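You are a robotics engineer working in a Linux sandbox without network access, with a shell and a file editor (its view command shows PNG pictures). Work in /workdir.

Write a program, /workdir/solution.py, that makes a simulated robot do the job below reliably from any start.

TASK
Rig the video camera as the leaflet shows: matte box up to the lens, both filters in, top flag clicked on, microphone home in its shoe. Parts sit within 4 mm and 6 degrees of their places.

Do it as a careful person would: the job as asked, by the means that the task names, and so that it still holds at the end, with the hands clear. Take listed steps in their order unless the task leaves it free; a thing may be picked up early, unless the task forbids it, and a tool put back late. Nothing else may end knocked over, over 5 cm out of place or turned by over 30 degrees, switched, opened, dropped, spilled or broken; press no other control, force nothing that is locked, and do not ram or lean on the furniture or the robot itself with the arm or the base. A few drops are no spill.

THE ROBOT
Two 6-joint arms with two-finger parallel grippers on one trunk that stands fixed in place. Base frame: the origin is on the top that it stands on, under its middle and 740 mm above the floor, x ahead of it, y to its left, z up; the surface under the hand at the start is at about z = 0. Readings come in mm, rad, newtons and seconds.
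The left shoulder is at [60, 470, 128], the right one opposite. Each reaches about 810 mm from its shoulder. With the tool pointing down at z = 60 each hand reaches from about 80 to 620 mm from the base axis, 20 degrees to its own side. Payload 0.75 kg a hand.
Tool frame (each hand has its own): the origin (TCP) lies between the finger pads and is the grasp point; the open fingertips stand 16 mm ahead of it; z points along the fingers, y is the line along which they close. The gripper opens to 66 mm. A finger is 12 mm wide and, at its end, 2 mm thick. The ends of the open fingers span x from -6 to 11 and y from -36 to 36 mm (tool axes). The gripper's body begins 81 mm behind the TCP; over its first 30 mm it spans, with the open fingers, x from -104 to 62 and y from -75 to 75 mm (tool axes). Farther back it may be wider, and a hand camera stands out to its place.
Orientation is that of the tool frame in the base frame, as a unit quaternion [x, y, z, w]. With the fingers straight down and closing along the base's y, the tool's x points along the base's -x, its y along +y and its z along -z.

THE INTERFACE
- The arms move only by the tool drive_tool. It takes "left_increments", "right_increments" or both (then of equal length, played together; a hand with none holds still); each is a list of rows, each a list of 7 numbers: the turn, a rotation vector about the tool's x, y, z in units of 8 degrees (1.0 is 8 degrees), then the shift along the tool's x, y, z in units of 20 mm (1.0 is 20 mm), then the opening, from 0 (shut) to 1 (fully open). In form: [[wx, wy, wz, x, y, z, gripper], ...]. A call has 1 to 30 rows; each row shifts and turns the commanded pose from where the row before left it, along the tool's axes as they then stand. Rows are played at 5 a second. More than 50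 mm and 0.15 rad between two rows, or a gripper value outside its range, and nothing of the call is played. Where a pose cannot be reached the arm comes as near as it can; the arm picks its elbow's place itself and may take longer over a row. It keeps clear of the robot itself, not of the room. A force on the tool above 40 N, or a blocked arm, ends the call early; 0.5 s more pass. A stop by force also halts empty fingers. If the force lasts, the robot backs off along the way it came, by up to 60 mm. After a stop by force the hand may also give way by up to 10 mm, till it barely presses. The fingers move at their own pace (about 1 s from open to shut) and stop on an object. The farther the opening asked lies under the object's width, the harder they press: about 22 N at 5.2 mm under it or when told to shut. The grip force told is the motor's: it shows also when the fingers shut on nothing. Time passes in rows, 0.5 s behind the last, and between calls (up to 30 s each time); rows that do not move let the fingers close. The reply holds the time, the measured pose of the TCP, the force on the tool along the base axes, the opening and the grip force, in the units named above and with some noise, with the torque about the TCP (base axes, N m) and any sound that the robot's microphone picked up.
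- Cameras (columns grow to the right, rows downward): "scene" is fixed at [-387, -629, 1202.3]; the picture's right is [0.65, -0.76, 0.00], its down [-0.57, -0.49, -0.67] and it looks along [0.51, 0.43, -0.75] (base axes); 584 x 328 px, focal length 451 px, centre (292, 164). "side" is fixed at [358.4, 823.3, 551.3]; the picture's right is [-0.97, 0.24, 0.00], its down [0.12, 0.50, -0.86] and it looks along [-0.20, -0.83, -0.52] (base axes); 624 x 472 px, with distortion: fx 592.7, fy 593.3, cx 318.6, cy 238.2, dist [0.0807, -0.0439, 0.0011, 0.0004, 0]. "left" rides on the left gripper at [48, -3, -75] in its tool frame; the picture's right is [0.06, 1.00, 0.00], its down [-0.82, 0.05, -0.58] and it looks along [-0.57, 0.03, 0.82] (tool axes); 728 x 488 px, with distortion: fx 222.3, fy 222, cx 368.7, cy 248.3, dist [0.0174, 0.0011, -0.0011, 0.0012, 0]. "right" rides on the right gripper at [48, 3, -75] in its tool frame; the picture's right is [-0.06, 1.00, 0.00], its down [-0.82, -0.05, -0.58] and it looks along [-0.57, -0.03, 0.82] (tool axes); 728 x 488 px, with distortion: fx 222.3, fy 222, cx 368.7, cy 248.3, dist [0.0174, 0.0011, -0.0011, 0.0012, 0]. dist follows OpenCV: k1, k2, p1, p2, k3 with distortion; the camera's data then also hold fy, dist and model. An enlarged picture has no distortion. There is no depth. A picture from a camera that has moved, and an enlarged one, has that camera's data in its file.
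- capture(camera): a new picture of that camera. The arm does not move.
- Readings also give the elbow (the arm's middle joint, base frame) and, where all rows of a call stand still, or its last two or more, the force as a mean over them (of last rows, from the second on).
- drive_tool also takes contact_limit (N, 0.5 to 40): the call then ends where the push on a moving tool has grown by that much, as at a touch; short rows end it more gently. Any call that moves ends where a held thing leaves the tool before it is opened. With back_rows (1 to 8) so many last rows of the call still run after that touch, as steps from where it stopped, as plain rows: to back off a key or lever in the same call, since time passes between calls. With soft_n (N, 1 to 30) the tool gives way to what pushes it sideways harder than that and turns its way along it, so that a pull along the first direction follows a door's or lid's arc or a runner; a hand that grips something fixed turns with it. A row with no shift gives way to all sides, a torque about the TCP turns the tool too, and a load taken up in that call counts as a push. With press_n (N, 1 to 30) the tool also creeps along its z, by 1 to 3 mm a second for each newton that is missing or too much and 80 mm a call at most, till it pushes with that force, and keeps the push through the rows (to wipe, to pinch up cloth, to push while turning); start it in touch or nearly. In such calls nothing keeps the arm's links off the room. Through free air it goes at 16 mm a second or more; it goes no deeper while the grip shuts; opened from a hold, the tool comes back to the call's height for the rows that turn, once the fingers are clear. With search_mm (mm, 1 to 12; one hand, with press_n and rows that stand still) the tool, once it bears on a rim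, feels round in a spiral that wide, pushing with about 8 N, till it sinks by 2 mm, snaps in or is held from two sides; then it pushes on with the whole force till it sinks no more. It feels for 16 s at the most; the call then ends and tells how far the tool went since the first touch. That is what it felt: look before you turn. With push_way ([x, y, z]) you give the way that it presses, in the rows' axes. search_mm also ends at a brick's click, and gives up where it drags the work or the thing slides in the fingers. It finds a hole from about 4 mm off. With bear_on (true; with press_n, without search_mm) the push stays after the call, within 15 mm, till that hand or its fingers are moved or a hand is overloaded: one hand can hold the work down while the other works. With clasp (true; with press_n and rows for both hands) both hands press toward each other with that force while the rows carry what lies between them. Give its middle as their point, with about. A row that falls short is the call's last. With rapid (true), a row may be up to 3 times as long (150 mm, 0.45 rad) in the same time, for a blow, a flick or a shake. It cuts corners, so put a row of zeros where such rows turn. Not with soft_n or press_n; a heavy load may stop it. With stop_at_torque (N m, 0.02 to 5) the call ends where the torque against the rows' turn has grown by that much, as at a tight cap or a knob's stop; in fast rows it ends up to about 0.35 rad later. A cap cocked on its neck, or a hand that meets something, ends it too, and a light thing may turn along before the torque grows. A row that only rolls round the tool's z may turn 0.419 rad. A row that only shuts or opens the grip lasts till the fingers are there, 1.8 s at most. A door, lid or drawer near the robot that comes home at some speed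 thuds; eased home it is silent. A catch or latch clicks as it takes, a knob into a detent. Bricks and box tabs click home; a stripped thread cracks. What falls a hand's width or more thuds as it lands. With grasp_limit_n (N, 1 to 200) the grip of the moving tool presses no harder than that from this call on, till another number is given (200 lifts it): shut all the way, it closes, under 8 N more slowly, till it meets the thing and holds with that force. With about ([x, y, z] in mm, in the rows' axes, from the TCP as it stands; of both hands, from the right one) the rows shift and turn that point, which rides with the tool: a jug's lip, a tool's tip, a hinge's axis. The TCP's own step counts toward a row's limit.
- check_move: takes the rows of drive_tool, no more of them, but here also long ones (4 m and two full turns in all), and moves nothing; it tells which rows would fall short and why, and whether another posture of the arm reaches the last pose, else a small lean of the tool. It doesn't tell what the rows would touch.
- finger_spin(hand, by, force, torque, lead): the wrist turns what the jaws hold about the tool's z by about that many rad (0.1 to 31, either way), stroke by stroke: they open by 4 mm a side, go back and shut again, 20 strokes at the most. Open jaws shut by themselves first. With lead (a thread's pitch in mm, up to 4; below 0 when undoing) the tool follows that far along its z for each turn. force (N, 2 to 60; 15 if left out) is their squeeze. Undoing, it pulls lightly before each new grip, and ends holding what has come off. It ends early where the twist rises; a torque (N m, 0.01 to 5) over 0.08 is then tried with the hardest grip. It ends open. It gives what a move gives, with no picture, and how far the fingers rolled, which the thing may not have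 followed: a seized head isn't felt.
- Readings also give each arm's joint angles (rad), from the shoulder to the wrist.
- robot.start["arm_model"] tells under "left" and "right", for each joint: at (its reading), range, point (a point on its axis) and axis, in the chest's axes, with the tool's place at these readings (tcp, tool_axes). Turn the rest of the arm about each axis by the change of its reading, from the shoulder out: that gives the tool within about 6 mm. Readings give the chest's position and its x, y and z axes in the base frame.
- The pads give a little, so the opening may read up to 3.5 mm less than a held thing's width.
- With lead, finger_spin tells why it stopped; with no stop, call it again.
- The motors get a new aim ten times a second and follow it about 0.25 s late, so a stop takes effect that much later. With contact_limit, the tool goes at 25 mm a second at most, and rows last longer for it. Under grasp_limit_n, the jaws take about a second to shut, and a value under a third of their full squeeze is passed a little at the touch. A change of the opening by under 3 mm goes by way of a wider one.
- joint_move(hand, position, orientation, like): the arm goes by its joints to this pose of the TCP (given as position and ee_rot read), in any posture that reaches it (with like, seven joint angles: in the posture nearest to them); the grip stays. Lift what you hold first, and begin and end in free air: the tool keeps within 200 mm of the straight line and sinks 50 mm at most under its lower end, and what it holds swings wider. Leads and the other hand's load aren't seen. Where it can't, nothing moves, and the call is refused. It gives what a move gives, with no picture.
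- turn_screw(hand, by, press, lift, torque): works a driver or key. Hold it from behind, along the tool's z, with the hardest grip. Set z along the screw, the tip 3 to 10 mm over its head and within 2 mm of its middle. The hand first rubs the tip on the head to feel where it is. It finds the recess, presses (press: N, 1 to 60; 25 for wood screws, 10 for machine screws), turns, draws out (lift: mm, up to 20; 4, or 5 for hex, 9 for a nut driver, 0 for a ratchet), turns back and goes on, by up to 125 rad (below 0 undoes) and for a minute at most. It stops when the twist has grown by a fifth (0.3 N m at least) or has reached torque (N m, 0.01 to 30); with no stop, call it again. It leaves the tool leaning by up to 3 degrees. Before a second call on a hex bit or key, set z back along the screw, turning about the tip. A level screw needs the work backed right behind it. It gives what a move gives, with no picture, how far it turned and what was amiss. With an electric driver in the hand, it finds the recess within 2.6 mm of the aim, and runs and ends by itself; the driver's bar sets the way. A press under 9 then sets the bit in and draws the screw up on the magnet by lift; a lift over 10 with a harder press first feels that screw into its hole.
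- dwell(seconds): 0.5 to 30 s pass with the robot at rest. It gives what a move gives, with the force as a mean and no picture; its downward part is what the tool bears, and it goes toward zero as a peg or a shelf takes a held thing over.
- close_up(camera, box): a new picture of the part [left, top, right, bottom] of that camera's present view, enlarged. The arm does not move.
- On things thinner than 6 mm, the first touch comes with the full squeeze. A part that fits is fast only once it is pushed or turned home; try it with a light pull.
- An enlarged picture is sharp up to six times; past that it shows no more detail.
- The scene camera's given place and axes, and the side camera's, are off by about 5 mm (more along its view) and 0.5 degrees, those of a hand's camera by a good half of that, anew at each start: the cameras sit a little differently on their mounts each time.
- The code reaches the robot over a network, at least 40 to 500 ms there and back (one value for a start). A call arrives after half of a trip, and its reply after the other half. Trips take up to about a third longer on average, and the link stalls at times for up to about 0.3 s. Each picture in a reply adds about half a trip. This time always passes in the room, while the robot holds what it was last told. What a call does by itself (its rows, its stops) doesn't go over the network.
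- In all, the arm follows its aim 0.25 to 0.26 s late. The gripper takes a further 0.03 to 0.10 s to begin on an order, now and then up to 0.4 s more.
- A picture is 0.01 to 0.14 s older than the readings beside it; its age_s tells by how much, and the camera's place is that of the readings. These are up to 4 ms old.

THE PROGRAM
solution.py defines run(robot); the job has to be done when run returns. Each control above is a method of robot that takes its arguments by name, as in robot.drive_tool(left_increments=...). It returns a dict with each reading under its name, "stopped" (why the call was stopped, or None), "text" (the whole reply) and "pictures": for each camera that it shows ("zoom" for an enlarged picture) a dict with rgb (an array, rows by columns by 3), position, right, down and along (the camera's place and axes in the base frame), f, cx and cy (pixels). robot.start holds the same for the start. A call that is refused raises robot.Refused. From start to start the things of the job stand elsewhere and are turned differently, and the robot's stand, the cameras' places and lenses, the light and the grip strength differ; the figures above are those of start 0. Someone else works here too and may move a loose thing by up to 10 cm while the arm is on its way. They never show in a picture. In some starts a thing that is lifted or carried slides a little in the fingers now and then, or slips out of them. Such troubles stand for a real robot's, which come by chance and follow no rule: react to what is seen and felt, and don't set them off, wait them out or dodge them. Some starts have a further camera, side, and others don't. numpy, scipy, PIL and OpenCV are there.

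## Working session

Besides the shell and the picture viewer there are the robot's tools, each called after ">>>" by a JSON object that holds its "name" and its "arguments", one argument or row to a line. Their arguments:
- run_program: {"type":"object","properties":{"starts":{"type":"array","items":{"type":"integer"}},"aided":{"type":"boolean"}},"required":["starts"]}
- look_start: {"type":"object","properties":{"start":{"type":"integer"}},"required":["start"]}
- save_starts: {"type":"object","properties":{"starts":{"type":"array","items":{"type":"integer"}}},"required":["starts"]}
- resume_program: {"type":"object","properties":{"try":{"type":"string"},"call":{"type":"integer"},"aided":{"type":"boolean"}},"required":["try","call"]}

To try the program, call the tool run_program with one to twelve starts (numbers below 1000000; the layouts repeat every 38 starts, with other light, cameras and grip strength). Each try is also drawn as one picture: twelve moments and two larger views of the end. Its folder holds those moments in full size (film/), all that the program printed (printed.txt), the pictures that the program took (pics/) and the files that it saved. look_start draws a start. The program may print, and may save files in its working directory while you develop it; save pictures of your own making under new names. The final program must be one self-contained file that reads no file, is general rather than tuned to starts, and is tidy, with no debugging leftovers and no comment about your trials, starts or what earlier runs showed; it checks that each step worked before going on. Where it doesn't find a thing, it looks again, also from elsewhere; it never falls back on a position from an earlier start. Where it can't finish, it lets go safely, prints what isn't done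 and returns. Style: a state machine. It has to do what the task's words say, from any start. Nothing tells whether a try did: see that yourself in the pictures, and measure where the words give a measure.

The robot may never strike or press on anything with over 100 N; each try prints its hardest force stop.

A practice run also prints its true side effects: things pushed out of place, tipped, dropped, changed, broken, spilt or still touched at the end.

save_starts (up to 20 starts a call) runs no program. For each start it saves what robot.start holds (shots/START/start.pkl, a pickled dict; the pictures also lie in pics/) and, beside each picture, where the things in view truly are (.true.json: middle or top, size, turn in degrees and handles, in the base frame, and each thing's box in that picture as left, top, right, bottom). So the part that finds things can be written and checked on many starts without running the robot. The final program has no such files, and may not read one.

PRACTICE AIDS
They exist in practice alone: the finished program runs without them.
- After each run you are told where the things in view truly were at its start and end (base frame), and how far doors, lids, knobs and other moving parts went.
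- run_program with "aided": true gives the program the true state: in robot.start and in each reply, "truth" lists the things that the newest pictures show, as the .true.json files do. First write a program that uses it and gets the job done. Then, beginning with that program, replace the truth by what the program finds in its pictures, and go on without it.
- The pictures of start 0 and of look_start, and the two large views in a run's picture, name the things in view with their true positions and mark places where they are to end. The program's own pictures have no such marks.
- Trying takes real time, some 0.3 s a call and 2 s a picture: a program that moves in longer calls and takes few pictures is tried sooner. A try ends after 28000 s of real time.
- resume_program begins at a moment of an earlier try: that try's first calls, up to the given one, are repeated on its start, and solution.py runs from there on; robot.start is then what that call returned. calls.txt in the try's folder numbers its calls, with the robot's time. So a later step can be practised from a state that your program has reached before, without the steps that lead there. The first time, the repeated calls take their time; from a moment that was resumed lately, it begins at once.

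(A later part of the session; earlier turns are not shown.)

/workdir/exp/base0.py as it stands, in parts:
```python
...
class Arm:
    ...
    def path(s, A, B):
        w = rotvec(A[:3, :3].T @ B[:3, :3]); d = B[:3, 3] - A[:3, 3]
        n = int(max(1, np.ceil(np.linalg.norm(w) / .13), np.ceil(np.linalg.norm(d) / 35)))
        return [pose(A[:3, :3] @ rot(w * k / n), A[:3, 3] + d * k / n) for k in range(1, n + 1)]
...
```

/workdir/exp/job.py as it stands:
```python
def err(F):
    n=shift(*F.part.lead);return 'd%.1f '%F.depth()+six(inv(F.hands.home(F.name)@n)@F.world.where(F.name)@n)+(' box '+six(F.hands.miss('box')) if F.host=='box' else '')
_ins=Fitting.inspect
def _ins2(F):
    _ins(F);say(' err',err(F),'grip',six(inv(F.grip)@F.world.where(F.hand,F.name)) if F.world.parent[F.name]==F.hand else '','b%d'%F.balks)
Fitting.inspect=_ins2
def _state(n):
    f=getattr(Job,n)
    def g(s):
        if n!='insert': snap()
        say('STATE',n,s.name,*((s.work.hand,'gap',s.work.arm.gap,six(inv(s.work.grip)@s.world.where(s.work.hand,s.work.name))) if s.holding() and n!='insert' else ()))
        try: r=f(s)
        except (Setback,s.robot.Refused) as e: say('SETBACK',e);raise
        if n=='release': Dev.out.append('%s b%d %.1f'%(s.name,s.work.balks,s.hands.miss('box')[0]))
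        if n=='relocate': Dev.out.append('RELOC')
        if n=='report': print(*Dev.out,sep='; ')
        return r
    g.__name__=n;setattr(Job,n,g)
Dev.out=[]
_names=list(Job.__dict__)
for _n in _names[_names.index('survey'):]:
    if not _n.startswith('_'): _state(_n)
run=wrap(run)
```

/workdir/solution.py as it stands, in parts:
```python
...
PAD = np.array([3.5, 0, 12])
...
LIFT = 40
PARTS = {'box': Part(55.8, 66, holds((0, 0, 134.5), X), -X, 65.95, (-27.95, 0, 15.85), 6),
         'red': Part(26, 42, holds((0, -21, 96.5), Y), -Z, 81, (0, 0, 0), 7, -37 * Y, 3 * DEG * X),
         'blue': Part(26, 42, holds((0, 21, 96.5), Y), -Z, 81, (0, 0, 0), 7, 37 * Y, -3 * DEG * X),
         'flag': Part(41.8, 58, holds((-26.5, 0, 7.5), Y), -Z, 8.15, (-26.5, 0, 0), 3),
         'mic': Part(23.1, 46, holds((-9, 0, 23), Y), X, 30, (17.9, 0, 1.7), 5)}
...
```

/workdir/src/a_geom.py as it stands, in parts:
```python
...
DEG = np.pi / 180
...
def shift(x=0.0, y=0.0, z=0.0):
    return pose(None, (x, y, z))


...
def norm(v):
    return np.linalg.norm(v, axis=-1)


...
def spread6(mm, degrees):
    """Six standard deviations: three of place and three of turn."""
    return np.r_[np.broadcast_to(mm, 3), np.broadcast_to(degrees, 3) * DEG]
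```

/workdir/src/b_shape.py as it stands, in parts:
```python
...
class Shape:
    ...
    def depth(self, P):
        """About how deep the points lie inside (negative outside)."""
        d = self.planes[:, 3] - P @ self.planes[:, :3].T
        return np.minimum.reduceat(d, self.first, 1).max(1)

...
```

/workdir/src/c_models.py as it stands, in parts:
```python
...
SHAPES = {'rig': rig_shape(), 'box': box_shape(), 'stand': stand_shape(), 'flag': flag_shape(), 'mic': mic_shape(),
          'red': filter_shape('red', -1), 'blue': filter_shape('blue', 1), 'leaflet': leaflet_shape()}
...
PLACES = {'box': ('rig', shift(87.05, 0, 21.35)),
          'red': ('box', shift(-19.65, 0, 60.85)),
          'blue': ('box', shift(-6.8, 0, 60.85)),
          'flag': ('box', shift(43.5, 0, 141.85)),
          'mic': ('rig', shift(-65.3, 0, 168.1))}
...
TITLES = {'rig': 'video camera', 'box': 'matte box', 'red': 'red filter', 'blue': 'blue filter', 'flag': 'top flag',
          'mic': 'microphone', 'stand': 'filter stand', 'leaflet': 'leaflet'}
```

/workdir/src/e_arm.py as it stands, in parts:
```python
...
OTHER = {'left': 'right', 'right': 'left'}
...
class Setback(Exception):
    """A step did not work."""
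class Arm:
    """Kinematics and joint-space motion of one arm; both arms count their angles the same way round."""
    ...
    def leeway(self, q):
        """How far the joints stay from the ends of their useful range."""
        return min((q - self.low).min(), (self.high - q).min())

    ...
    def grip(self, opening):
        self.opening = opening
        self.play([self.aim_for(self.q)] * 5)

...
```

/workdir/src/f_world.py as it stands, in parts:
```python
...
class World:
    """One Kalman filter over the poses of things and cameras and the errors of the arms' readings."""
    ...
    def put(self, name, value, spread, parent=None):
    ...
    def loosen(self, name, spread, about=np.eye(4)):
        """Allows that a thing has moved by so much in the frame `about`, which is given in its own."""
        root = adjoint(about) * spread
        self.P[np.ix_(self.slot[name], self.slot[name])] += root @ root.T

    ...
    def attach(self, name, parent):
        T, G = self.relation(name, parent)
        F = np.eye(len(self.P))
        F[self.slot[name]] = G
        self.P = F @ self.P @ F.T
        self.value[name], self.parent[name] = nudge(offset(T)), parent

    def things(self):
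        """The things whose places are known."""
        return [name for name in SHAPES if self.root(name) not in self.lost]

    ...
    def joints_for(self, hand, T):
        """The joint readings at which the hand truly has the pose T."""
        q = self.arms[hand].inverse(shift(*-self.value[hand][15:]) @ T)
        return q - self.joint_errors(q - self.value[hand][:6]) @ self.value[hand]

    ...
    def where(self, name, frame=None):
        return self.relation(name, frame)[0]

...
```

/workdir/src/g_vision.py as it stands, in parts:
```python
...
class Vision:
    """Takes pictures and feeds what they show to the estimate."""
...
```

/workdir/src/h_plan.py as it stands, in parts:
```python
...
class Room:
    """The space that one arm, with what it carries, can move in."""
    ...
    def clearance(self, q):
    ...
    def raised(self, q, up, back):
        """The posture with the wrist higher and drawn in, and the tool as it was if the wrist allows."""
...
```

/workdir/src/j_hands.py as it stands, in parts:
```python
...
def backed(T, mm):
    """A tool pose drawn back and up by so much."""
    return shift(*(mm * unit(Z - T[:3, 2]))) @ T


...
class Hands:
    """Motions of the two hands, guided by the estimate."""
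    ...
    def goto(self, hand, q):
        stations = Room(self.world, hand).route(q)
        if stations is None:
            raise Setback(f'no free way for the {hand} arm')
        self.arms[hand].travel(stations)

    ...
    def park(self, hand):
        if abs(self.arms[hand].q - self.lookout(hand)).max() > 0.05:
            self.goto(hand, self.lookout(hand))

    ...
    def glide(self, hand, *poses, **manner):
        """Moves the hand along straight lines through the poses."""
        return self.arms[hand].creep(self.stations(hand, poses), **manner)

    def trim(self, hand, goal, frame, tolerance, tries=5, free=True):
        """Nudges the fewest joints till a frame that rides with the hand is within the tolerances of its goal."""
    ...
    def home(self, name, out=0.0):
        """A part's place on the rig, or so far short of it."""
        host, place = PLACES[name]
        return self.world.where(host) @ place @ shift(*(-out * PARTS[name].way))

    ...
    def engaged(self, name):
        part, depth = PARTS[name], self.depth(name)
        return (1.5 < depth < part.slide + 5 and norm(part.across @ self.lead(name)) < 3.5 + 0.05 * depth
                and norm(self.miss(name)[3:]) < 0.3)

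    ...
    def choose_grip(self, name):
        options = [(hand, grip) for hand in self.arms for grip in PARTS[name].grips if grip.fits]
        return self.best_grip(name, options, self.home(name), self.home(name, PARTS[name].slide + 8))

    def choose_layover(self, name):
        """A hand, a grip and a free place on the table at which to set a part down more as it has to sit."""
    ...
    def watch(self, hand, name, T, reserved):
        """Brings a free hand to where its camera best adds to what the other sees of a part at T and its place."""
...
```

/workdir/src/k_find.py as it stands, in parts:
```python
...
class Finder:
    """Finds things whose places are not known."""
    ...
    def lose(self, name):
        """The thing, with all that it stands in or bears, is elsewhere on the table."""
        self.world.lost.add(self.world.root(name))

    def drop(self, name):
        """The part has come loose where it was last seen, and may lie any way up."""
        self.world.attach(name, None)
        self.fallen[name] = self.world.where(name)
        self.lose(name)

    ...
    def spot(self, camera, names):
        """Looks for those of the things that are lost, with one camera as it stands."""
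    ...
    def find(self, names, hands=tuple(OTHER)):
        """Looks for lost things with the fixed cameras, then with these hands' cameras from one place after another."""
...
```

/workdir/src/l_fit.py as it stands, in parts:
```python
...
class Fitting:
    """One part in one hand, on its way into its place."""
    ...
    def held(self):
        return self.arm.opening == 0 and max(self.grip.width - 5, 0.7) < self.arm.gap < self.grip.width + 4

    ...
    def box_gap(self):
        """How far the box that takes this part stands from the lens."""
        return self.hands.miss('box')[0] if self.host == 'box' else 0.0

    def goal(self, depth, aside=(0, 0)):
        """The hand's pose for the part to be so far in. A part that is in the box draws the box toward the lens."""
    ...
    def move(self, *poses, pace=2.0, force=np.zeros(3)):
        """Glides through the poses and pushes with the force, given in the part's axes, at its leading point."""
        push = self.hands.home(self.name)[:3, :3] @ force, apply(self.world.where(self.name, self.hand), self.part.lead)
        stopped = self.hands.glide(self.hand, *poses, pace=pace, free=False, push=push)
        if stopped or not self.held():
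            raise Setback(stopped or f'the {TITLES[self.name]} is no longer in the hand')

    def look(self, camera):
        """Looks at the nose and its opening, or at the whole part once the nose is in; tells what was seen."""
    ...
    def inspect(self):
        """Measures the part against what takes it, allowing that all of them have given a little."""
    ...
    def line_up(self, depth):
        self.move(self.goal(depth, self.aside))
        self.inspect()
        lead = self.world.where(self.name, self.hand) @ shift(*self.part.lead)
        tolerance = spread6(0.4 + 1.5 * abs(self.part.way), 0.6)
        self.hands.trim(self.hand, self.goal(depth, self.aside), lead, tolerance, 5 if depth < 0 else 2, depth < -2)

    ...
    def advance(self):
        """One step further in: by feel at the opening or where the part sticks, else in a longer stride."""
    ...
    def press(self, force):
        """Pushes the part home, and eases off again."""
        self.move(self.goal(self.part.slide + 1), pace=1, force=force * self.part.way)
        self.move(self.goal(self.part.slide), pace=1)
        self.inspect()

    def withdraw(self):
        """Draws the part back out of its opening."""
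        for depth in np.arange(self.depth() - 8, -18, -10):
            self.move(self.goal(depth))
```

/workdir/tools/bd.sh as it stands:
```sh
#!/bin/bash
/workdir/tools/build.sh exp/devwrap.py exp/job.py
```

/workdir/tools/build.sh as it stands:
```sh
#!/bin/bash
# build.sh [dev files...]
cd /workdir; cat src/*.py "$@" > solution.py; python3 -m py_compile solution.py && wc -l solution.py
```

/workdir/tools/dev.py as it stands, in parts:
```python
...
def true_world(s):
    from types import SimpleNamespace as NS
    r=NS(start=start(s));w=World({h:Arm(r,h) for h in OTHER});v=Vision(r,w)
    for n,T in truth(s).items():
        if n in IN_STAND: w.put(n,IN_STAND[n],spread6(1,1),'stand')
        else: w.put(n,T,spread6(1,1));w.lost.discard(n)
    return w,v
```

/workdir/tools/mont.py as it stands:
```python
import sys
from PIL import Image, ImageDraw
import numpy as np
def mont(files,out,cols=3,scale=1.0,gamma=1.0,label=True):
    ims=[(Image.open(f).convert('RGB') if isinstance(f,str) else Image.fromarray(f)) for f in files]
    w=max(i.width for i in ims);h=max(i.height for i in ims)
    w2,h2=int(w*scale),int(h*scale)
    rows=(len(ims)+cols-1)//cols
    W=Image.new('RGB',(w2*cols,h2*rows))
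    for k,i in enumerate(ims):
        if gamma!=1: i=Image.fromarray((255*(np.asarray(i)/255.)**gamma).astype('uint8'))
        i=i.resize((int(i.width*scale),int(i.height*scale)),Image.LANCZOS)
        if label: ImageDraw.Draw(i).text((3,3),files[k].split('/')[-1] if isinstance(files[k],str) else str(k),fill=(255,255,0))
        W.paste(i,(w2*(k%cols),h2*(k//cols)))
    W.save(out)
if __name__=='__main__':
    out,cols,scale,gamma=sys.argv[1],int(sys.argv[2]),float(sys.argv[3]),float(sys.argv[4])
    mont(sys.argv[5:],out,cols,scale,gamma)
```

```bash
cd /workdir && cat src/g_vision.py src/h_plan.py tools/dev.py tools/grips.py tools/ed.py tools/ov.py
```

```text
# ------------------------------------------------------------------ vision

def camera_pose(data):
    u, _, v = np.linalg.svd(np.c_[data['right'], data['down'], data['along']])
    return pose(u @ v, data['position'])


def eye_of(camera):
    return camera + ' eye'


class Vision:
    """Takes pictures and feeds what they show to the estimate."""

    def __init__(self, robot, world):
        self.robot, self.world = robot, world
        self.lens, self.mount = {}, {}
        for camera, data in robot.start['pictures'].items():
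            self.lens[camera] = Picture(data)
            if camera in world.arms:
                self.mount[camera] = inv(world.arms[camera].reading) @ camera_pose(data)
                world.put(eye_of(camera), self.mount[camera], spread6((1.6, 1.6, 2.9), 0.3), camera)
                self.match(self.lens[camera], camera, camera)
            else:
                world.put(eye_of(camera), camera_pose(data), spread6((4, 4, 8), 0.45))
        self.fixed = [camera for camera in self.lens if camera not in self.mount]

    def shoot(self, camera, points=None):
        """A new picture, enlarged to the given points of the base frame; None if they are out of view."""
        lens = self.lens[camera]
        if points is None:
            data = self.robot.capture(camera=camera)['pictures'][camera]
        else:
            C = apply(inv(self.world.where(eye_of(camera))), points)
            full = np.array([lens.width, lens.height])
            uv = np.clip(lens.project(C[C[:, 2] > 10]), 0, full)
            if not len(uv) or np.ptp(uv, axis=0).min() < 3:
                return None
            size = full * np.clip((np.ptp(uv, axis=0) + 14) / full, 1 / 6, 0.99).max()
            low = np.clip((uv.min(0) + uv.max(0) - size) / 2, 0.5, full - size - 0.5)
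            data = self.robot.close_up(camera=camera, box=np.r_[low, low + size].round(1).tolist())['pictures']['zoom']
        if camera in self.mount:
            self.world.arms[camera].note(camera_pose(data) @ inv(self.mount[camera]))
        self.world.follow_arms()
        return Picture(data)

    def match(self, picture, camera, name):
        """Corrects a thing's pose by the picture, if it shows the thing about where it should be."""
        world, eye = self.world, eye_of(camera)
        fit = world.fit(picture, eye, name)
        if fit.count > 80 and (fit.quality < 0.65 or fit.surprise > 20) and name in SHAPES:
            wider = world.fit(picture, eye, name, extra=spread6(5, 5))
            if wider.count > 80 and wider.quality > max(0.62, fit.quality + 0.08 * (fit.surprise < 20) - 0.01):
                world.unsettle(name)
                fit = wider
        if fit.quality < 0.55 or fit.count < 25:
            return False
        world.absorb(fit, eye, name)
        return True

    def look(self, camera, names, points=None):
        """Looks at the things, or at these points of them; tells which were seen."""
        if points is None:
            points = np.vstack([apply(self.world.where(name), SHAPES[name].points) for name in names])
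        picture = self.shoot(camera, points)
        return [name for name in names if picture and self.match(picture, camera, name)]


# ---------------------------------------------------------------- planning

def separation(a, A, b, B, enough):
    """About how far apart two placed shapes are, if it is less than `enough`."""
    T = inv(B) @ A
    if -b.depth(apply(T, [a.middle]))[0] - a.reach > enough or -a.depth(apply(inv(T), [b.middle]))[0] - b.reach > enough:
        return enough
    return min(enough, -b.depth(apply(T, a.skin)).max(), -a.depth(apply(inv(T), b.skin)).max())


class Room:
    """The space that one arm, with what it carries, can move in."""

    AMPLE = 28.0

    def __init__(self, world, hand, gap=None, alone=False, reserved=()):
        self.world, self.hand, self.arm = world, hand, world.arms[hand]
        self.carried = [(hand_shape(round(self.arm.gap if gap is None else gap)), np.eye(4))] + self.load(hand)
        self.fixed = [(TRUNK, np.eye(4), 12.0)]
        self.fixed += [(SHAPES[name], world.where(name), 8.0 if name == 'leaflet' else 0.0) for name in world.things()
                       if world.root(name) not in world.arms]
        other = OTHER[hand]
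        for q in [] if alone else [world.arms[other].q, *reserved]:
            T = world.hand_frames(other, q)[0]
            self.fixed += [(shape, B, 15.0) for shape, B in world.limbs(other, q) + [(world.shape(other), T)]]
            self.fixed += [(shape, T @ B, 0.0) for shape, B in self.load(other)]

    def load(self, hand):
        return [(SHAPES[name], self.world.where(name, hand)) for name in SHAPES if self.world.root(name) == hand]

    def clearance(self, q):
        T = self.world.hand_frames(self.hand, q)[0]
        pedestal, upper, fore = self.world.limbs(self.hand, q)
        carried = [(shape, T @ B) for shape, B in self.carried]
        least = self.AMPLE
        for shape, A in carried:
            least = min(least, apply(A, shape.points)[:, 2].min())
            for own in (pedestal, upper):
                least = separation(shape, A, *own, least)
        for shape, A in carried + [upper, fore]:
            for other, B, margin in self.fixed:
                least = separation(shape, A, other, B, least + margin) - margin
        return least

    def raised(self, q, up, back):
        """The posture with the wrist higher and drawn in, and the tool as it was if the wrist allows."""
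        T, _, points = self.arm.frames(q)
        wrist = points[3] - self.arm.shoulder
        out = norm(wrist[:2])
        moved = np.r_[wrist[:2] * max(out - back, min(out, 230)) / out, min(wrist[2] + up, 470)]
        moved[:2] *= min(1, np.sqrt(580 ** 2 - moved[2] ** 2) / norm(moved[:2]))
        return np.clip(self.arm.inverse(shift(*(moved - wrist)) @ T), self.arm.low, self.arm.high)

    def route(self, goal, thorough=True):
        """Stations of a free way from where the arm is to the goal, or None."""
        a = self.arm.q
        nodes = np.array([a, goal] + [self.raised(a + s * (goal - a), up, back)
                                      for s in (0, 0.5, 1) for up in (40, 110, 220) for back in (0, 110, 300)])
        stations = self.link(nodes, self.AMPLE - 3)
        if stations is None and thorough:
            more = np.repeat(nodes[:2], 20, 0) + np.random.default_rng(0).normal(0, 0.25, (40, 6))
            more = [q for q in np.clip(more, self.arm.low, self.arm.high) if self.clearance(q) > 14]
            stations = self.link(np.array([*nodes, *more]), 12)
        return stations

    def link(self, nodes, berth):
        """The shortest way from the first node to the second, by any of the others, that keeps that berth."""
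        ends = np.array([self.clearance(q) for q in nodes[:2]])

        def free(i, j):
            for q in self.arm.between(nodes[i], nodes[j], 22, 0.15):
                needed = (ends - 3 + 0.1 * norm((q - nodes[:2]) * Arm.LEVER)).min()
                if self.clearance(q) < min(needed, berth):
                    return False
            return True

        cost, checked = cdist(nodes * Arm.LEVER, nodes * Arm.LEVER) + 60, set()
        for _ in range(4 * len(nodes)):
            before = dijkstra(cost, indices=1, return_predecessors=True)[1]
            path = [0]
            while before[path[-1]] >= 0:
                path.append(before[path[-1]])
            if len(path) == 1:
                break
            for leg in zip(path, path[1:]):
                if leg not in checked and not free(*leg):
                    cost[leg] = cost[leg[::-1]] = 0
                    break
                checked.add(leg)
            else:
                return nodes[path[1:]]
        return None

    def viewpoints(self, spot, distances, heights=(15, 30, 50, 75)):
        """Postures in which the hand's camera has the spot in its free view, each with the camera's pose."""
        mount = self.world.where(eye_of(self.hand), self.hand)
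        for distance, height, bearing, dip in itertools.product(distances, heights, range(0, 360, 15), (3, 20, 52)):
            R = rot(bearing * DEG * Z) @ rot((90 + height + dip) * DEG * Y)
            ray = rot(bearing * DEG * Z) @ rot(height * DEG * Y) @ X
            T = pose(R, spot - distance * ray - R @ mount[:3, 3])
            q = self.world.joints_for(self.hand, T)
            if self.arm.leeway(q) > 0.03 and abs(q[3]) < 2:
                yield q, T @ mount


import os
os.environ['OMP_NUM_THREADS']='1';os.environ['OPENBLAS_NUM_THREADS']='1'
import glob,json,pickle,time,sys
for _f in sorted(glob.glob('/workdir/src/*.py')): exec(compile(open(_f).read(),_f,'exec'))
sys.path.insert(0,'/workdir/tools')
from mont import mont
np.set_printoptions(suppress=True,precision=2,linewidth=200)
TRUE={'video camera':'rig','matte box':'box','red filter':'red','blue filter':'blue','top flag':'flag','orange microphone':'mic','filter stand':'stand','leaflet':'leaflet'}
def truepose(t): return pose(rot(Z*t['yaw']*DEG),[t['centre'][0],t['centre'][1],t['foot_top_z'][0]])
def truth(s):
    th={}
    for f in glob.glob(f'/workdir/shots/{s%38}/pics/*.true.json'):
        for t in json.load(open(f))['things']: th[TRUE[t['name']]]=truepose(t)
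    return th
def start(s): return pickle.load(open(f'/workdir/shots/{s}/start.pkl','rb'))
def campose(p):
    R=np.c_[p['right'],p['down'],p['along']];u,_,v=np.linalg.svd(R);return pose(u@v,p['position'])
def overlay(pic,shape,T,blockers=(),im=None,col=(0,255,0),gamma=.6,k=1):
    if im is None:
        im=np.uint8(255*(pic.rgb/255)**gamma)
        if k!=1: im=cv2.resize(im,None,fx=k,fy=k,interpolation=cv2.INTER_CUBIC)
    s=Sight(pic,shape,T,blockers,spacing=4/k)
    for u,v in (s.uv+.5)*k-.5:
        im[int(round(v)),int(round(u))]=col
    return im

def load_world(d,call=None):
    S=pickle.load(open(glob.glob('/workdir/runs/'+d)[0]+'/snaps.pkl','rb'));W,A=pickle.loads(S[max(k for k in S if call is None or k<=call)])
    w=World.__new__(World);w.__dict__=W;w.arms={}
    for h in A: w.arms[h]=Arm.__new__(Arm);w.arms[h].__dict__=A[h]
    return w
def true_world(s):
    from types import SimpleNamespace as NS
    r=NS(start=start(s));w=World({h:Arm(r,h) for h in OTHER});v=Vision(r,w)
    for n,T in truth(s).items():
        if n in IN_STAND: w.put(n,IN_STAND[n],spread6(1,1),'stand')
        else: w.put(n,T,spread6(1,1));w.lost.discard(n)
    return w,v
import sys;sys.path.insert(0,'/workdir/tools')
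from dev import *
for s in map(int,sys.argv[1:]):
    w,v=true_world(s);H=Hands(w,v);o=[]
    for n in PARTS:
        h,G,lee,cl=H.choose_grip(n);a=w.arms[h]
        b=[w.joints_for(h,T@G)[2]-a.crook for T in (w.where(n),H.home(n,PARTS[n].slide+8))]
        o.append(f'{h[0]} {np.arccos(-G[2,2])/DEG:2.0f} b{b[0]:.1f},{b[1]:.2f} l{lee:.2f} c{cl:2.0f}')
        w.put(n,PLACES[n][1],spread6(1,1),PLACES[n][0])
    print(f'{s:2d}',' | '.join(o))
def sub(f,*pairs):
    p='/workdir/'+f;s=open(p).read()
    for a,b in zip(pairs[::2],pairs[1::2]):
        assert s.count(a)==1,(f,s.count(a),a)
        s=s.replace(a,b)
    open(p,'w').write(s)
def cut(f,a,b,new):
    p='/workdir/'+f;s=open(p).read()
    assert s.count(a)==1,(f,s.count(a),a)
    i=s.index(a);j=s.index(b,i) if b else len(s)
    open(p,'w').write(s[:i]+new+s[j:])
# ov.py rundir cols scale call...
import sys,pickle,glob,numpy as np,cv2
sys.path.insert(0,'/workdir/tools')
from mont import mont
from PIL import Image
d=glob.glob('/workdir/runs/'+sys.argv[1])[0];S,calls,fits=pickle.load(open(d+'/log.pkl','rb'));ims=[];k=float(sys.argv[3])
files=sorted((f for f in glob.glob(d+'/pics/*.png') if '/000_' not in f[len(d):]),key=lambda f:int(f.split('/')[-1].split('_')[0]));pc=[i+1 for i,c in enumerate(calls) if c[2]['pictures']]
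if len(files)!=len(pc): print('count',len(files),len(pc))
F=dict(zip(pc,files))
for a in sys.argv[4:]:
    a,*crop=a.split(':');raw=a.endswith('r');c=int(a.rstrip('r'))
    f=[F[c]] if c in F else []
    if not f: print('no picture',c);continue
    im=np.uint8(255*(np.asarray(Image.open(f[0]).convert('RGB'))/255)**.6);im=cv2.resize(im,None,fx=k,fy=k,interpolation=cv2.INTER_AREA if k<1 else cv2.INTER_CUBIC)
    for x in fits:
        if x['call']==c and not raw:
            for u,v in (x['uv'].astype(float)+.5)*k-.5: 
                if k>1.6: cv2.circle(im,(int(round(u)),int(round(v))),1,(255,0,255) if im[min(int(v),im.shape[0]-1),min(int(u),im.shape[1]-1),1]>130 else (0,255,0),-1)
                else: im[min(int(round(v)),im.shape[0]-1),min(int(round(u)),im.shape[1]-1)]=(0,255,0) if x['q']>.45 else (255,0,255)
    if crop: l,t,r,b=[int(float(x)*k) for x in crop[0].split(',')];im=im[t:b,l:r].copy()
    cv2.putText(im,str(c),(20,14),0,.5,(255,255,0));ims.append(im)
mont(ims,'/workdir/view/a.png',int(sys.argv[2]),1.0,label=False)
```

```bash
cd /workdir && cat > src/m_job.py <<'EOF'
# --------------------------------------------------------------------- job

class Job:
    """The state machine: each state does one step, checks it, and returns the next state or raises a Setback."""

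    def __init__(self, robot):
        self.robot = robot
        self.arms = {hand: Arm(robot, hand) for hand in OTHER}
        self.world = World(self.arms)
        self.vision = Vision(robot, self.world)
        self.hands = Hands(self.world, self.vision)
        self.finder = Finder(self.hands)
        self.name = self.work = self.origin = self.layover = None
        self.flag_fast = self.reviewed = False
        self.attempts, self.setbacks = dict.fromkeys(PARTS, 0), 0

    def run(self):
        state = self.survey
        while state:
            try:
                state = state()
            except (Setback, self.robot.Refused) as setback:
                print(f'{state.__name__}: {setback}')
                self.setbacks += 1
                state = self.report if state == self.give_up else self.recover if self.setbacks < 16 else self.give_up

    def mounted(self, name):
        return name in self.world.things() and self.world.parent[name] == PLACES[name][0]

    def seated(self, name, mm=2.2):
        miss = self.hands.miss(name)
        return self.mounted(name) and norm(miss[:3]) < mm and norm(miss[3:]) < 5 * DEG and (name != 'flag' or self.flag_fast)

    def holding(self):
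        return self.work is not None and self.world.parent[self.work.name] == self.work.hand

    def eye_part(self):
        """Has the working hand's camera confirm the part where it lies; tells what it saw."""
        parent = self.world.parent[self.name]
        return self.vision.look(self.work.hand, [parent, self.name] if parent in SHAPES else [self.name])

    def eye_load(self):
        """Measures how the part sits in the hand."""
        work = self.work
        self.world.loosen(work.name, spread6(1.5, 3), work.grip.pose @ shift(*PAD))
        if not work.held() or not any(self.vision.look(camera, [work.name]) for camera in (work.hand, *self.vision.fixed)):
            raise Setback(f'the {TITLES[work.name]} is not held as it should be')

    def let_go(self, parent):
        """Opens the hand on a part that rests on `parent`, and draws back from it."""
        work = self.work
        work.arm.grip(min(work.grip.opening, work.grip.width + (6 if work.name == 'blue' else 10)))
        self.world.attach(work.name, parent)
        self.world.loosen(work.name, spread6(1.5, 1.5), shift(*SHAPES[work.name].middle))
        self.hands.glide(work.hand, backed(self.world.where(work.hand), 45), pace=6, free=False)
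        work.arm.opening = Arm.FULL_GAP

    def put_down(self, parent, place):
        """Lowers the held part onto a place, given in the frame of what will bear it, and lets go."""
        work, world = self.work, self.world
        place = world.where(parent) @ place
        self.hands.goto(work.hand, world.joints_for(work.hand, shift(z=LIFT) @ place @ world.where(work.hand, work.name)))
        self.eye_load()
        work.move(shift(z=-1) @ place @ world.where(work.hand, work.name))
        self.let_go(parent)

    # States

    def survey(self):
        for hand in self.arms:
            self.hands.park(hand)
        self.finder.find(('leaflet', 'rig', 'red', 'blue', 'box', 'mic', 'flag'))
        if 'rig' in self.world.lost:
            raise Setback('the video camera was not found')
        for hand in self.arms:
            self.hands.park(hand)
            self.vision.look(hand, ['rig'])
            self.vision.look(hand, [name for name in self.world.things() if name != 'leaflet'])
        return self.choose

    def choose(self):
        """Picks the first part, in the leaflet's order, that is not in its place."""
        self.name = next((name for name in PARTS if not self.seated(name, 2.2 if self.attempts[name] < 3 else 3.5)), None)
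        if self.name is None:
            return self.report if self.reviewed else self.review
        self.attempts[self.name] += 1
        if self.attempts[self.name] > 9:
            return self.give_up
        if self.name == 'box' and self.mounted('flag'):
            self.name = 'flag'
        self.reviewed = False
        if not self.finder.find(['rig', self.name]):
            raise Setback(f'the {TITLES[self.name]} or the video camera was not found')
        if self.hands.engaged(self.name):
            self.world.attach(self.name, PLACES[self.name][0])
        return self.approach

    def approach(self):
        chosen, self.layover = self.hands.choose_grip(self.name), None
        if chosen is None:
            chosen, self.layover = self.hands.choose_layover(self.name)
        self.work = work = Fitting(self.hands, self.name, *chosen)
        self.hands.park(OTHER[work.hand])
        work.arm.opening = work.grip.opening
        self.hands.goto(work.hand, self.world.joints_for(work.hand, backed(self.world.where(self.name) @ work.grip.pose, 60)))
        for height, pace in ((22, 7), (0, 3), (0, 0)):
            if self.name not in self.eye_part():
                return self.relocate
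            target = backed(self.world.where(self.name) @ work.grip.pose, height)
            if pace:
                self.hands.glide(work.hand, target, pace=pace)
        self.hands.trim(work.hand, target, np.eye(4), spread6((1.2, 0.8, 1.2), 0.7))
        return self.grasp

    def relocate(self):
        """The part is not where it was: backs off and looks for it afresh."""
        hand = self.work.hand
        self.hands.glide(hand, backed(self.world.where(self.name) @ self.work.grip.pose, 60), pace=7)
        self.hands.goto(hand, Room(self.world, hand).raised(self.work.arm.q, 90, 50))
        if not self.eye_part():
            self.finder.lose(self.name)
        elif self.name not in self.eye_part():
            self.finder.drop(self.name)
        self.finder.spot(hand, [self.name])
        return self.choose

    def grasp(self):
        work, world, mounted = self.work, self.world, self.mounted(self.name)
        work.arm.grip(0)
        work.arm.clicked = False
        self.origin = world.parent[self.name], world.value[self.name]
        world.attach(self.name, work.hand)
        self.eye_load()
        self.finder.fallen.pop(self.name, None)
        return self.observe if mounted else self.lift

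    def lift(self):
        work = self.work
        for height in (LIFT, 20, 20, 20):
            work.move(shift(z=height) @ self.world.where(work.hand), pace=3)
            self.eye_load()
            if Room(self.world, work.hand, alone=True).clearance(work.arm.q) > 0:
                break
        return self.carry if self.layover is None else self.set_down

    def set_down(self):
        """Leaves a part that lay badly on the table, to take it anew."""
        self.put_down(None, self.layover)
        return self.choose

    def carry(self):
        work, free = self.work, OTHER[self.work.hand]
        if not any(self.vision.look(camera, ['rig']) for camera in (free, *self.vision.fixed, work.hand)):
            self.finder.lose('rig')
        if not self.finder.find(['rig'], [free]):
            raise Setback('the video camera was not found')
        self.hands.park(free)
        above = 12 * (self.name == 'mic')
        self.hands.goto(work.hand, self.world.joints_for(work.hand, shift(z=above) @ work.goal(-14)))
        self.eye_load()
        work.look(work.hand)
        return self.observe

    def observe(self):
        work = self.work
        reserved = [self.world.joints_for(work.hand, work.goal(work.part.slide))]
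        self.hands.watch(OTHER[work.hand], self.name, self.hands.home(self.name, work.part.slide + 4), reserved)
        work.inspect()
        if not work.engaged():
            work.line_up(-3.5)
        return self.insert

    def insert(self):
        work = self.work
        if work.engaged() and work.depth() > work.part.slide - 3:
            return self.seat
        if work.balks > 14:
            raise Setback(f'the {TITLES[self.name]} does not go in')
        work.advance()
        return self.insert

    def seat(self):
        work = self.work
        for attempt in range(7):
            waiting = self.name == 'flag' and not self.flag_fast
            work.press(2 + attempt * (2.0 if waiting else 0.3))
            self.flag_fast |= self.name == 'flag' and work.arm.clicked
            if work.depth() > work.part.slide - 1.2 and work.box_gap() < 1.2 and (self.flag_fast or not waiting):
                break
        return self.release

    def release(self):
        self.let_go(self.work.host)
        self.work.inspect()
        return self.choose

    def review(self):
        """Looks the finished rig over once more, and takes the hands away."""
        for name in PARTS:
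            self.world.loosen(name, spread6(0.1 + 2 * abs(PARTS[name].way), 0.2))
        for camera in (*self.arms, *self.vision.fixed):
            self.vision.look(camera, ['rig', *PARTS])
        for hand in self.arms:
            self.hands.park(hand)
        self.reviewed = True
        return self.choose

    def recover(self):
        """After a setback: goes on with a part that is still held, else starts afresh."""
        work = self.work
        if self.holding() and work.held():
            if work.engaged():
                work.withdraw()
            self.work = Fitting(self.hands, work.name, work.hand, work.grip)
            return self.carry if self.layover is None else self.set_down
        if self.holding():
            self.let_go(None)
            self.finder.drop(work.name)
            self.finder.spot(work.hand, [work.name])
        return self.survey

    def give_up(self):
        """Sets down what is held, where it has entered or where it came from, and takes the hands away."""
        work = self.work
        if self.holding() and work.held() and not work.engaged():
            self.put_down(*self.origin)
        elif self.holding():
            self.let_go(work.host if work.held() else None)
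        for hand in self.arms:
            self.hands.park(hand)
        return self.report

    def report(self):
        undone = [TITLES[name] for name in PARTS if not self.seated(name, 4)]
        print('Not in place: ' + ', '.join(undone) if undone else 'The video camera is rigged.')


def run(robot):
    Job(robot).run()
EOF
sed -i 's/inv(F.grip)/inv(F.grip.pose)/; s/inv(s.work.grip)/inv(s.work.grip.pose)/' exp/job.py
cat > tools/grips.py <<'EOF'
import sys;sys.path.insert(0,'/workdir/tools')
from dev import *
for s in map(int,sys.argv[1:]):
    w,v=true_world(s);H=Hands(w,v);o=[];t=time.time()
    for n in PARTS:
        c=H.choose_grip(n)
        if c is None: o.append('NONE')
        else:
            h,g=c;G=g.pose;a=w.arms[h]
            qs=[w.joints_for(h,T@G) for T in (w.where(n),H.home(n,PARTS[n].slide+8),H.home(n))]
            b=[q[2]-a.crook for q in qs]
            cl=min(Room(w,h,gap,alone=True).clearance(q) for gap,q in zip((g.opening,g.width+6),qs[::2]))
            o.append(f'{h[0]} {np.arccos(-G[2,2])/DEG:2.0f} r{np.arcsin(abs(G[2,1]))/DEG:.0f} b{b[0]:.1f},{b[1]:.2f} l{min(a.leeway(q) for q in qs):.2f} c{cl:2.0f}')
        w.put(n,PLACES[n][1],spread6(1,1),PLACES[n][0])
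    print(f'{s:2d}',' | '.join(o),'%.1fs'%(time.time()-t))
EOF
(python3 tools/grips.py $(seq 0 18) > /tmp/g1 2>&1 & python3 tools/grips.py $(seq 19 37) > /tmp/g2 2>&1; wait); cat /tmp/g1 /tmp/g2; tools/bd.sh
```

```text
 0 r  0 r0 b1.7,1.34 l0.56 c 1 | l 28 r0 b2.0,1.12 l0.75 c 8 | l 28 r0 b1.8,1.02 l0.27 c 4 | r  8 r0 b1.8,1.15 l0.19 c 4 | l  0 r0 b1.7,1.56 l0.34 c10 1.1s
 1 r  0 r0 b1.9,1.11 l0.37 c 1 | l 36 r0 b1.3,1.10 l0.49 c 8 | l 48 r0 b0.9,1.12 l0.35 c 3 | r 16 r0 b2.2,1.05 l0.38 c 3 | l  0 r0 b2.2,1.33 l0.55 c10 1.1s
 2 r  0 r0 b2.0,1.83 l0.74 c 1 | r 44 r0 b0.9,1.83 l0.44 c 7 | r 56 r0 b0.7,1.93 l0.28 c 8 | r  0 r0 b2.2,1.60 l0.25 c 5 | l 12 r0 b2.3,1.16 l0.55 c10 1.1s
 3 r  0 r0 b2.0,1.75 l0.65 c 1 | l 48 r0 b1.7,0.65 l0.35 c 8 | r 48 r0 b0.8,1.72 l0.36 c 8 | r  0 r0 b2.4,1.50 l0.40 c 5 | l 18 r0 b2.5,1.17 l0.32 c10 1.1s
 4 r  0 r0 b1.3,1.11 l0.37 c 1 | l 36 r0 b1.7,1.10 l0.49 c 8 | l 48 r0 b1.6,1.12 l0.57 c 3 | r 16 r0 b1.8,1.05 l0.44 c 3 | l  0 r0 b2.1,1.33 l0.55 c10 1.1s
 5 r  0 r0 b1.4,1.11 l0.37 c 1 | l 36 r0 b2.0,1.10 l0.49 c 8 | l 48 r0 b2.0,1.12 l0.57 c 3 | r 16 r0 b2.3,1.05 l0.39 c 3 | l  0 r0 b2.0,1.35 l0.49 c10 1.0s
 6 r  0 r0 b1.8,1.11 l0.37 c 1 | l 36 r0 b1.8,1.10 l0.49 c 8 | l 48 r0 b1.5,1.12 l0.46 c 3 | r 16 r0 b2.3,1.01 l0.27 c 3 | l  0 r0 b2.0,1.33 l0.55 c 9 1.0s
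 7 r  0 r0 b1.9,1.11 l0.37 c 1 | l 36 r0 b1.6,1.10 l0.49 c 8 | l 48 r0 b1.7,1.12 l0.57 c 3 | r 16 r0 b2.0,1.05 l0.44 c 3 | l  0 r0 b2.2,1.35 l0.49 c10 1.0s
 8 r  0 r0 b1.4,1.11 l0.37 c 1 | l 36 r0 b2.2,1.10 l0.49 c 8 | l 48 r0 b2.0,1.12 l0.57 c 3 | r 16 r0 b2.3,1.05 l0.44 c 3 | l  6 r0 b1.5,1.26 l0.44 c10 1.0s
 9 r  0 r0 b1.1,1.11 l0.37 c 1 | l 36 r0 b1.9,1.10 l0.49 c 8 | l 48 r0 b1.8,1.12 l0.57 c 3 | r 16 r0 b2.2,1.05 l0.44 c 3 | l  0 r0 b2.2,1.33 l0.55 c10 1.0s
10 r  0 r0 b2.1,1.75 l0.65 c 1 | l 44 r0 b1.9,0.49 l0.06 c 8 | l 60 r0 b2.2,0.77 l0.24 c 2 | r  0 r0 b2.4,1.50 l0.39 c 4 | l 12 r0 b2.0,1.09 l0.27 c10 1.2s
11 r  0 r0 b1.5,1.34 l0.56 c 1 | l 28 r0 b1.8,1.12 l0.55 c 8 | l 28 r0 b1.9,1.01 l0.27 c 4 | r  8 r0 b2.4,1.11 l0.37 c 4 | l 12 r0 b2.4,1.70 l0.40 c 7 1.2s
12 r  0 r0 b2.0,1.75 l0.65 c 1 | r 52 r0 b0.8,1.84 l0.35 c 8 | l 60 r0 b2.4,0.77 l0.34 c 2 | r  0 r0 b2.3,1.50 l0.45 c 4 | l 28 r15 b1.4,1.17 l0.36 c 9 1.2s
13 r  0 r0 b1.7,1.11 l0.37 c 1 | l 36 r0 b1.9,1.10 l0.49 c 8 | l 48 r0 b1.9,1.12 l0.57 c 3 | r 16 r0 b1.8,1.05 l0.44 c 3 | l  0 r0 b1.9,1.33 l0.55 c 8 1.0s
14 r  0 r0 b1.6,1.44 l0.61 c 1 | l 40 r0 b2.0,1.09 l0.36 c 8 | l 48 r0 b2.0,1.06 l0.48 c 3 | r  4 r0 b1.9,1.16 l0.59 c 4 | l  0 r0 b2.1,1.28 l0.53 c10 1.0s
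15 r  0 r0 b2.0,1.70 l0.71 c 1 | l 48 r0 b1.8,1.08 l0.36 c 8 | l 56 r0 b1.5,1.11 l0.27 c 2 | r  0 r0 b2.3,1.43 l0.26 c 4 | l  0 r0 b2.2,1.18 l0.48 c10 1.2s
16 r  0 r0 b1.7,1.46 l0.60 c 1 | l 24 r0 b2.3,1.13 l0.53 c 8 | l 24 r0 b2.3,1.04 l0.51 c 4 | r  0 r0 b1.9,1.08 l0.53 c 4 | l  0 r0 b2.5,1.68 l0.28 c10 1.0s
17 r  0 r0 b2.0,1.69 l0.70 c 1 | l 48 r0 b1.6,1.08 l0.35 c 8 | l 56 r0 b1.5,1.11 l0.27 c 2 | r  0 r0 b2.0,1.43 l0.26 c 4 | l 15 r15 b1.9,1.12 l0.25 c11 1.2s
18 r  0 r0 b2.1,1.82 l0.73 c 1 | l 44 r0 b1.8,1.10 l0.37 c 8 | r 48 r0 b1.1,1.87 l0.29 c 8 | r 12 r0 b2.4,1.69 l0.41 c 4 | l  0 r0 b2.3,1.30 l0.52 c10 1.0s
19 r  0 r0 b1.5,1.48 l0.32 c 1 | l 48 r0 b1.3,0.83 l0.52 c 8 | l 60 r0 b1.0,0.89 l0.41 c 2 | r  0 r0 b2.1,1.20 l0.47 c 5 | l  6 r0 b2.5,1.06 l0.29 c10 1.3s
20 r  0 r0 b2.0,1.75 l0.65 c 1 | r 48 r0 b0.9,1.79 l0.33 c 8 | r 56 r0 b0.6,1.82 l0.24 c 8 | r  0 r0 b2.2,1.50 l0.45 c 4 | l 24 r0 b1.0,1.32 l0.29 c 9 1.1s
21 r 32 r0 b0.9,1.17 l0.22 c-1 | l 40 r0 b1.7,1.09 l0.36 c 8 | l 48 r0 b1.8,1.06 l0.48 c 3 | r  0 r0 b2.5,1.12 l0.31 c 4 | l  0 r0 b2.2,1.31 l0.32 c10 1.0s
22 r  0 r0 b0.9,1.11 l0.37 c 1 | l 36 r0 b1.8,1.10 l0.49 c 8 | l 48 r0 b1.9,1.12 l0.57 c 3 | r 16 r0 b2.2,1.05 l0.44 c 3 | l  0 r0 b2.1,1.33 l0.55 c10 1.0s
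23 r  0 r0 b1.3,1.11 l0.25 c 1 | l 36 r0 b1.9,1.10 l0.49 c 8 | l 48 r0 b1.8,1.12 l0.57 c 3 | r 16 r0 b2.3,1.05 l0.44 c 3 | l  0 r0 b2.1,1.33 l0.55 c10 1.1s
24 r  0 r0 b1.3,1.11 l0.37 c 1 | l 36 r0 b1.2,1.10 l0.49 c 8 | l 48 r0 b0.9,1.12 l0.43 c 3 | r 16 r0 b2.6,1.05 l0.26 c 3 | l  0 r0 b1.1,1.33 l0.48 c10 1.1s
25 r  0 r0 b1.7,1.08 l0.34 c 1 | l 36 r0 b1.4,1.10 l0.49 c 8 | l 48 r0 b1.2,1.12 l0.57 c 3 | r 16 r0 b2.1,1.01 l0.32 c 3 | l  0 r0 b2.2,1.33 l0.55 c10 1.0s
26 r  0 r0 b1.0,1.11 l0.37 c 1 | l 36 r0 b2.4,1.10 l0.46 c 8 | l 48 r0 b2.3,1.12 l0.51 c 3 | r 16 r0 b2.5,1.05 l0.26 c 3 | l  0 r0 b1.2,1.35 l0.49 c10 1.1s
27 r  0 r0 b1.7,1.46 l0.63 c 1 | l 48 r0 b2.1,0.83 l0.18 c 8 | l 60 r0 b2.3,0.89 l0.42 c 2 | r  0 r0 b2.3,1.20 l0.47 c 4 | l 15 r15 b1.1,1.13 l0.26 c11 1.2s
28 r  0 r0 b1.7,1.48 l0.64 c 1 | l 48 r0 b1.8,0.83 l0.52 c 8 | l 60 r0 b1.6,0.89 l0.42 c 2 | r  0 r0 b2.4,1.17 l0.38 c 4 | l  6 r0 b2.3,1.06 l0.38 c10 1.1s
29 r  0 r0 b2.2,1.11 l0.37 c 1 | l 36 r0 b2.4,1.10 l0.45 c 8 | l 48 r0 b2.4,1.12 l0.46 c 3 | r 20 r0 b1.5,1.09 l0.30 c 3 | l  0 r0 b1.2,1.33 l0.55 c10 1.1s
30 r  0 r0 b1.0,1.69 l0.60 c 1 | l 48 r0 b1.6,1.08 l0.35 c 8 | r 56 r0 b0.6,1.86 l0.22 c 8 | r  0 r0 b2.2,1.41 l0.59 c 4 | l  0 r0 b2.0,1.18 l0.48 c10 1.0s
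31 r  0 r0 b1.4,1.11 l0.37 c 1 | l 36 r0 b1.6,1.10 l0.49 c 8 | l 48 r0 b1.5,1.12 l0.57 c 3 | r  8 r0 b2.5,0.88 l0.26 c 4 | l  0 r0 b2.4,1.33 l0.45 c10 1.0s
32 r  0 r0 b1.8,1.61 l0.68 c 1 | r 40 r0 b0.7,1.56 l0.35 c 8 | r 52 r0 b0.7,1.67 l0.27 c 8 | r  0 r0 b2.0,1.33 l0.37 c 5 | l  0 r0 b1.9,1.10 l0.27 c10 1.0s
33 r  0 r0 b1.7,1.11 l0.37 c 1 | l 36 r0 b1.3,1.10 l0.49 c 8 | l 48 r0 b1.0,1.12 l0.49 c 3 | r 16 r0 b2.4,1.05 l0.36 c 3 | l  0 r0 b1.9,1.35 l0.49 c 7 1.1s
34 r  0 r0 b1.6,1.44 l0.45 c 1 | l 40 r0 b2.2,1.09 l0.36 c 8 | l 48 r0 b2.0,1.06 l0.48 c 3 | r  0 r0 b2.2,1.09 l0.53 c 4 | l  0 r0 b1.4,1.28 l0.53 c10 1.1s
35 r  0 r0 b1.8,1.44 l0.61 c 1 | l 40 r0 b1.5,1.09 l0.36 c 8 | l 48 r0 b1.3,1.06 l0.48 c 3 | r  0 r0 b1.7,1.09 l0.53 c 4 | l  0 r0 b1.9,1.28 l0.47 c10 1.0s
36 r  0 r0 b1.7,1.44 l0.51 c 1 | l 40 r0 b1.8,1.09 l0.36 c 8 | l 48 r0 b1.5,1.06 l0.47 c 3 | r  0 r0 b2.5,1.12 l0.31 c 4 | l  0 r0 b2.3,1.28 l0.53 c10 1.1s
37 r  0 r0 b1.7,1.11 l0.37 c 1 | l 36 r0 b1.8,1.10 l0.49 c 8 | l 48 r0 b1.5,1.12 l0.45 c 3 | r 16 r0 b2.2,1.05 l0.44 c 3 | l  0 r0 b1.9,1.33 l0.55 c10 1.0s
1963 solution.py
```

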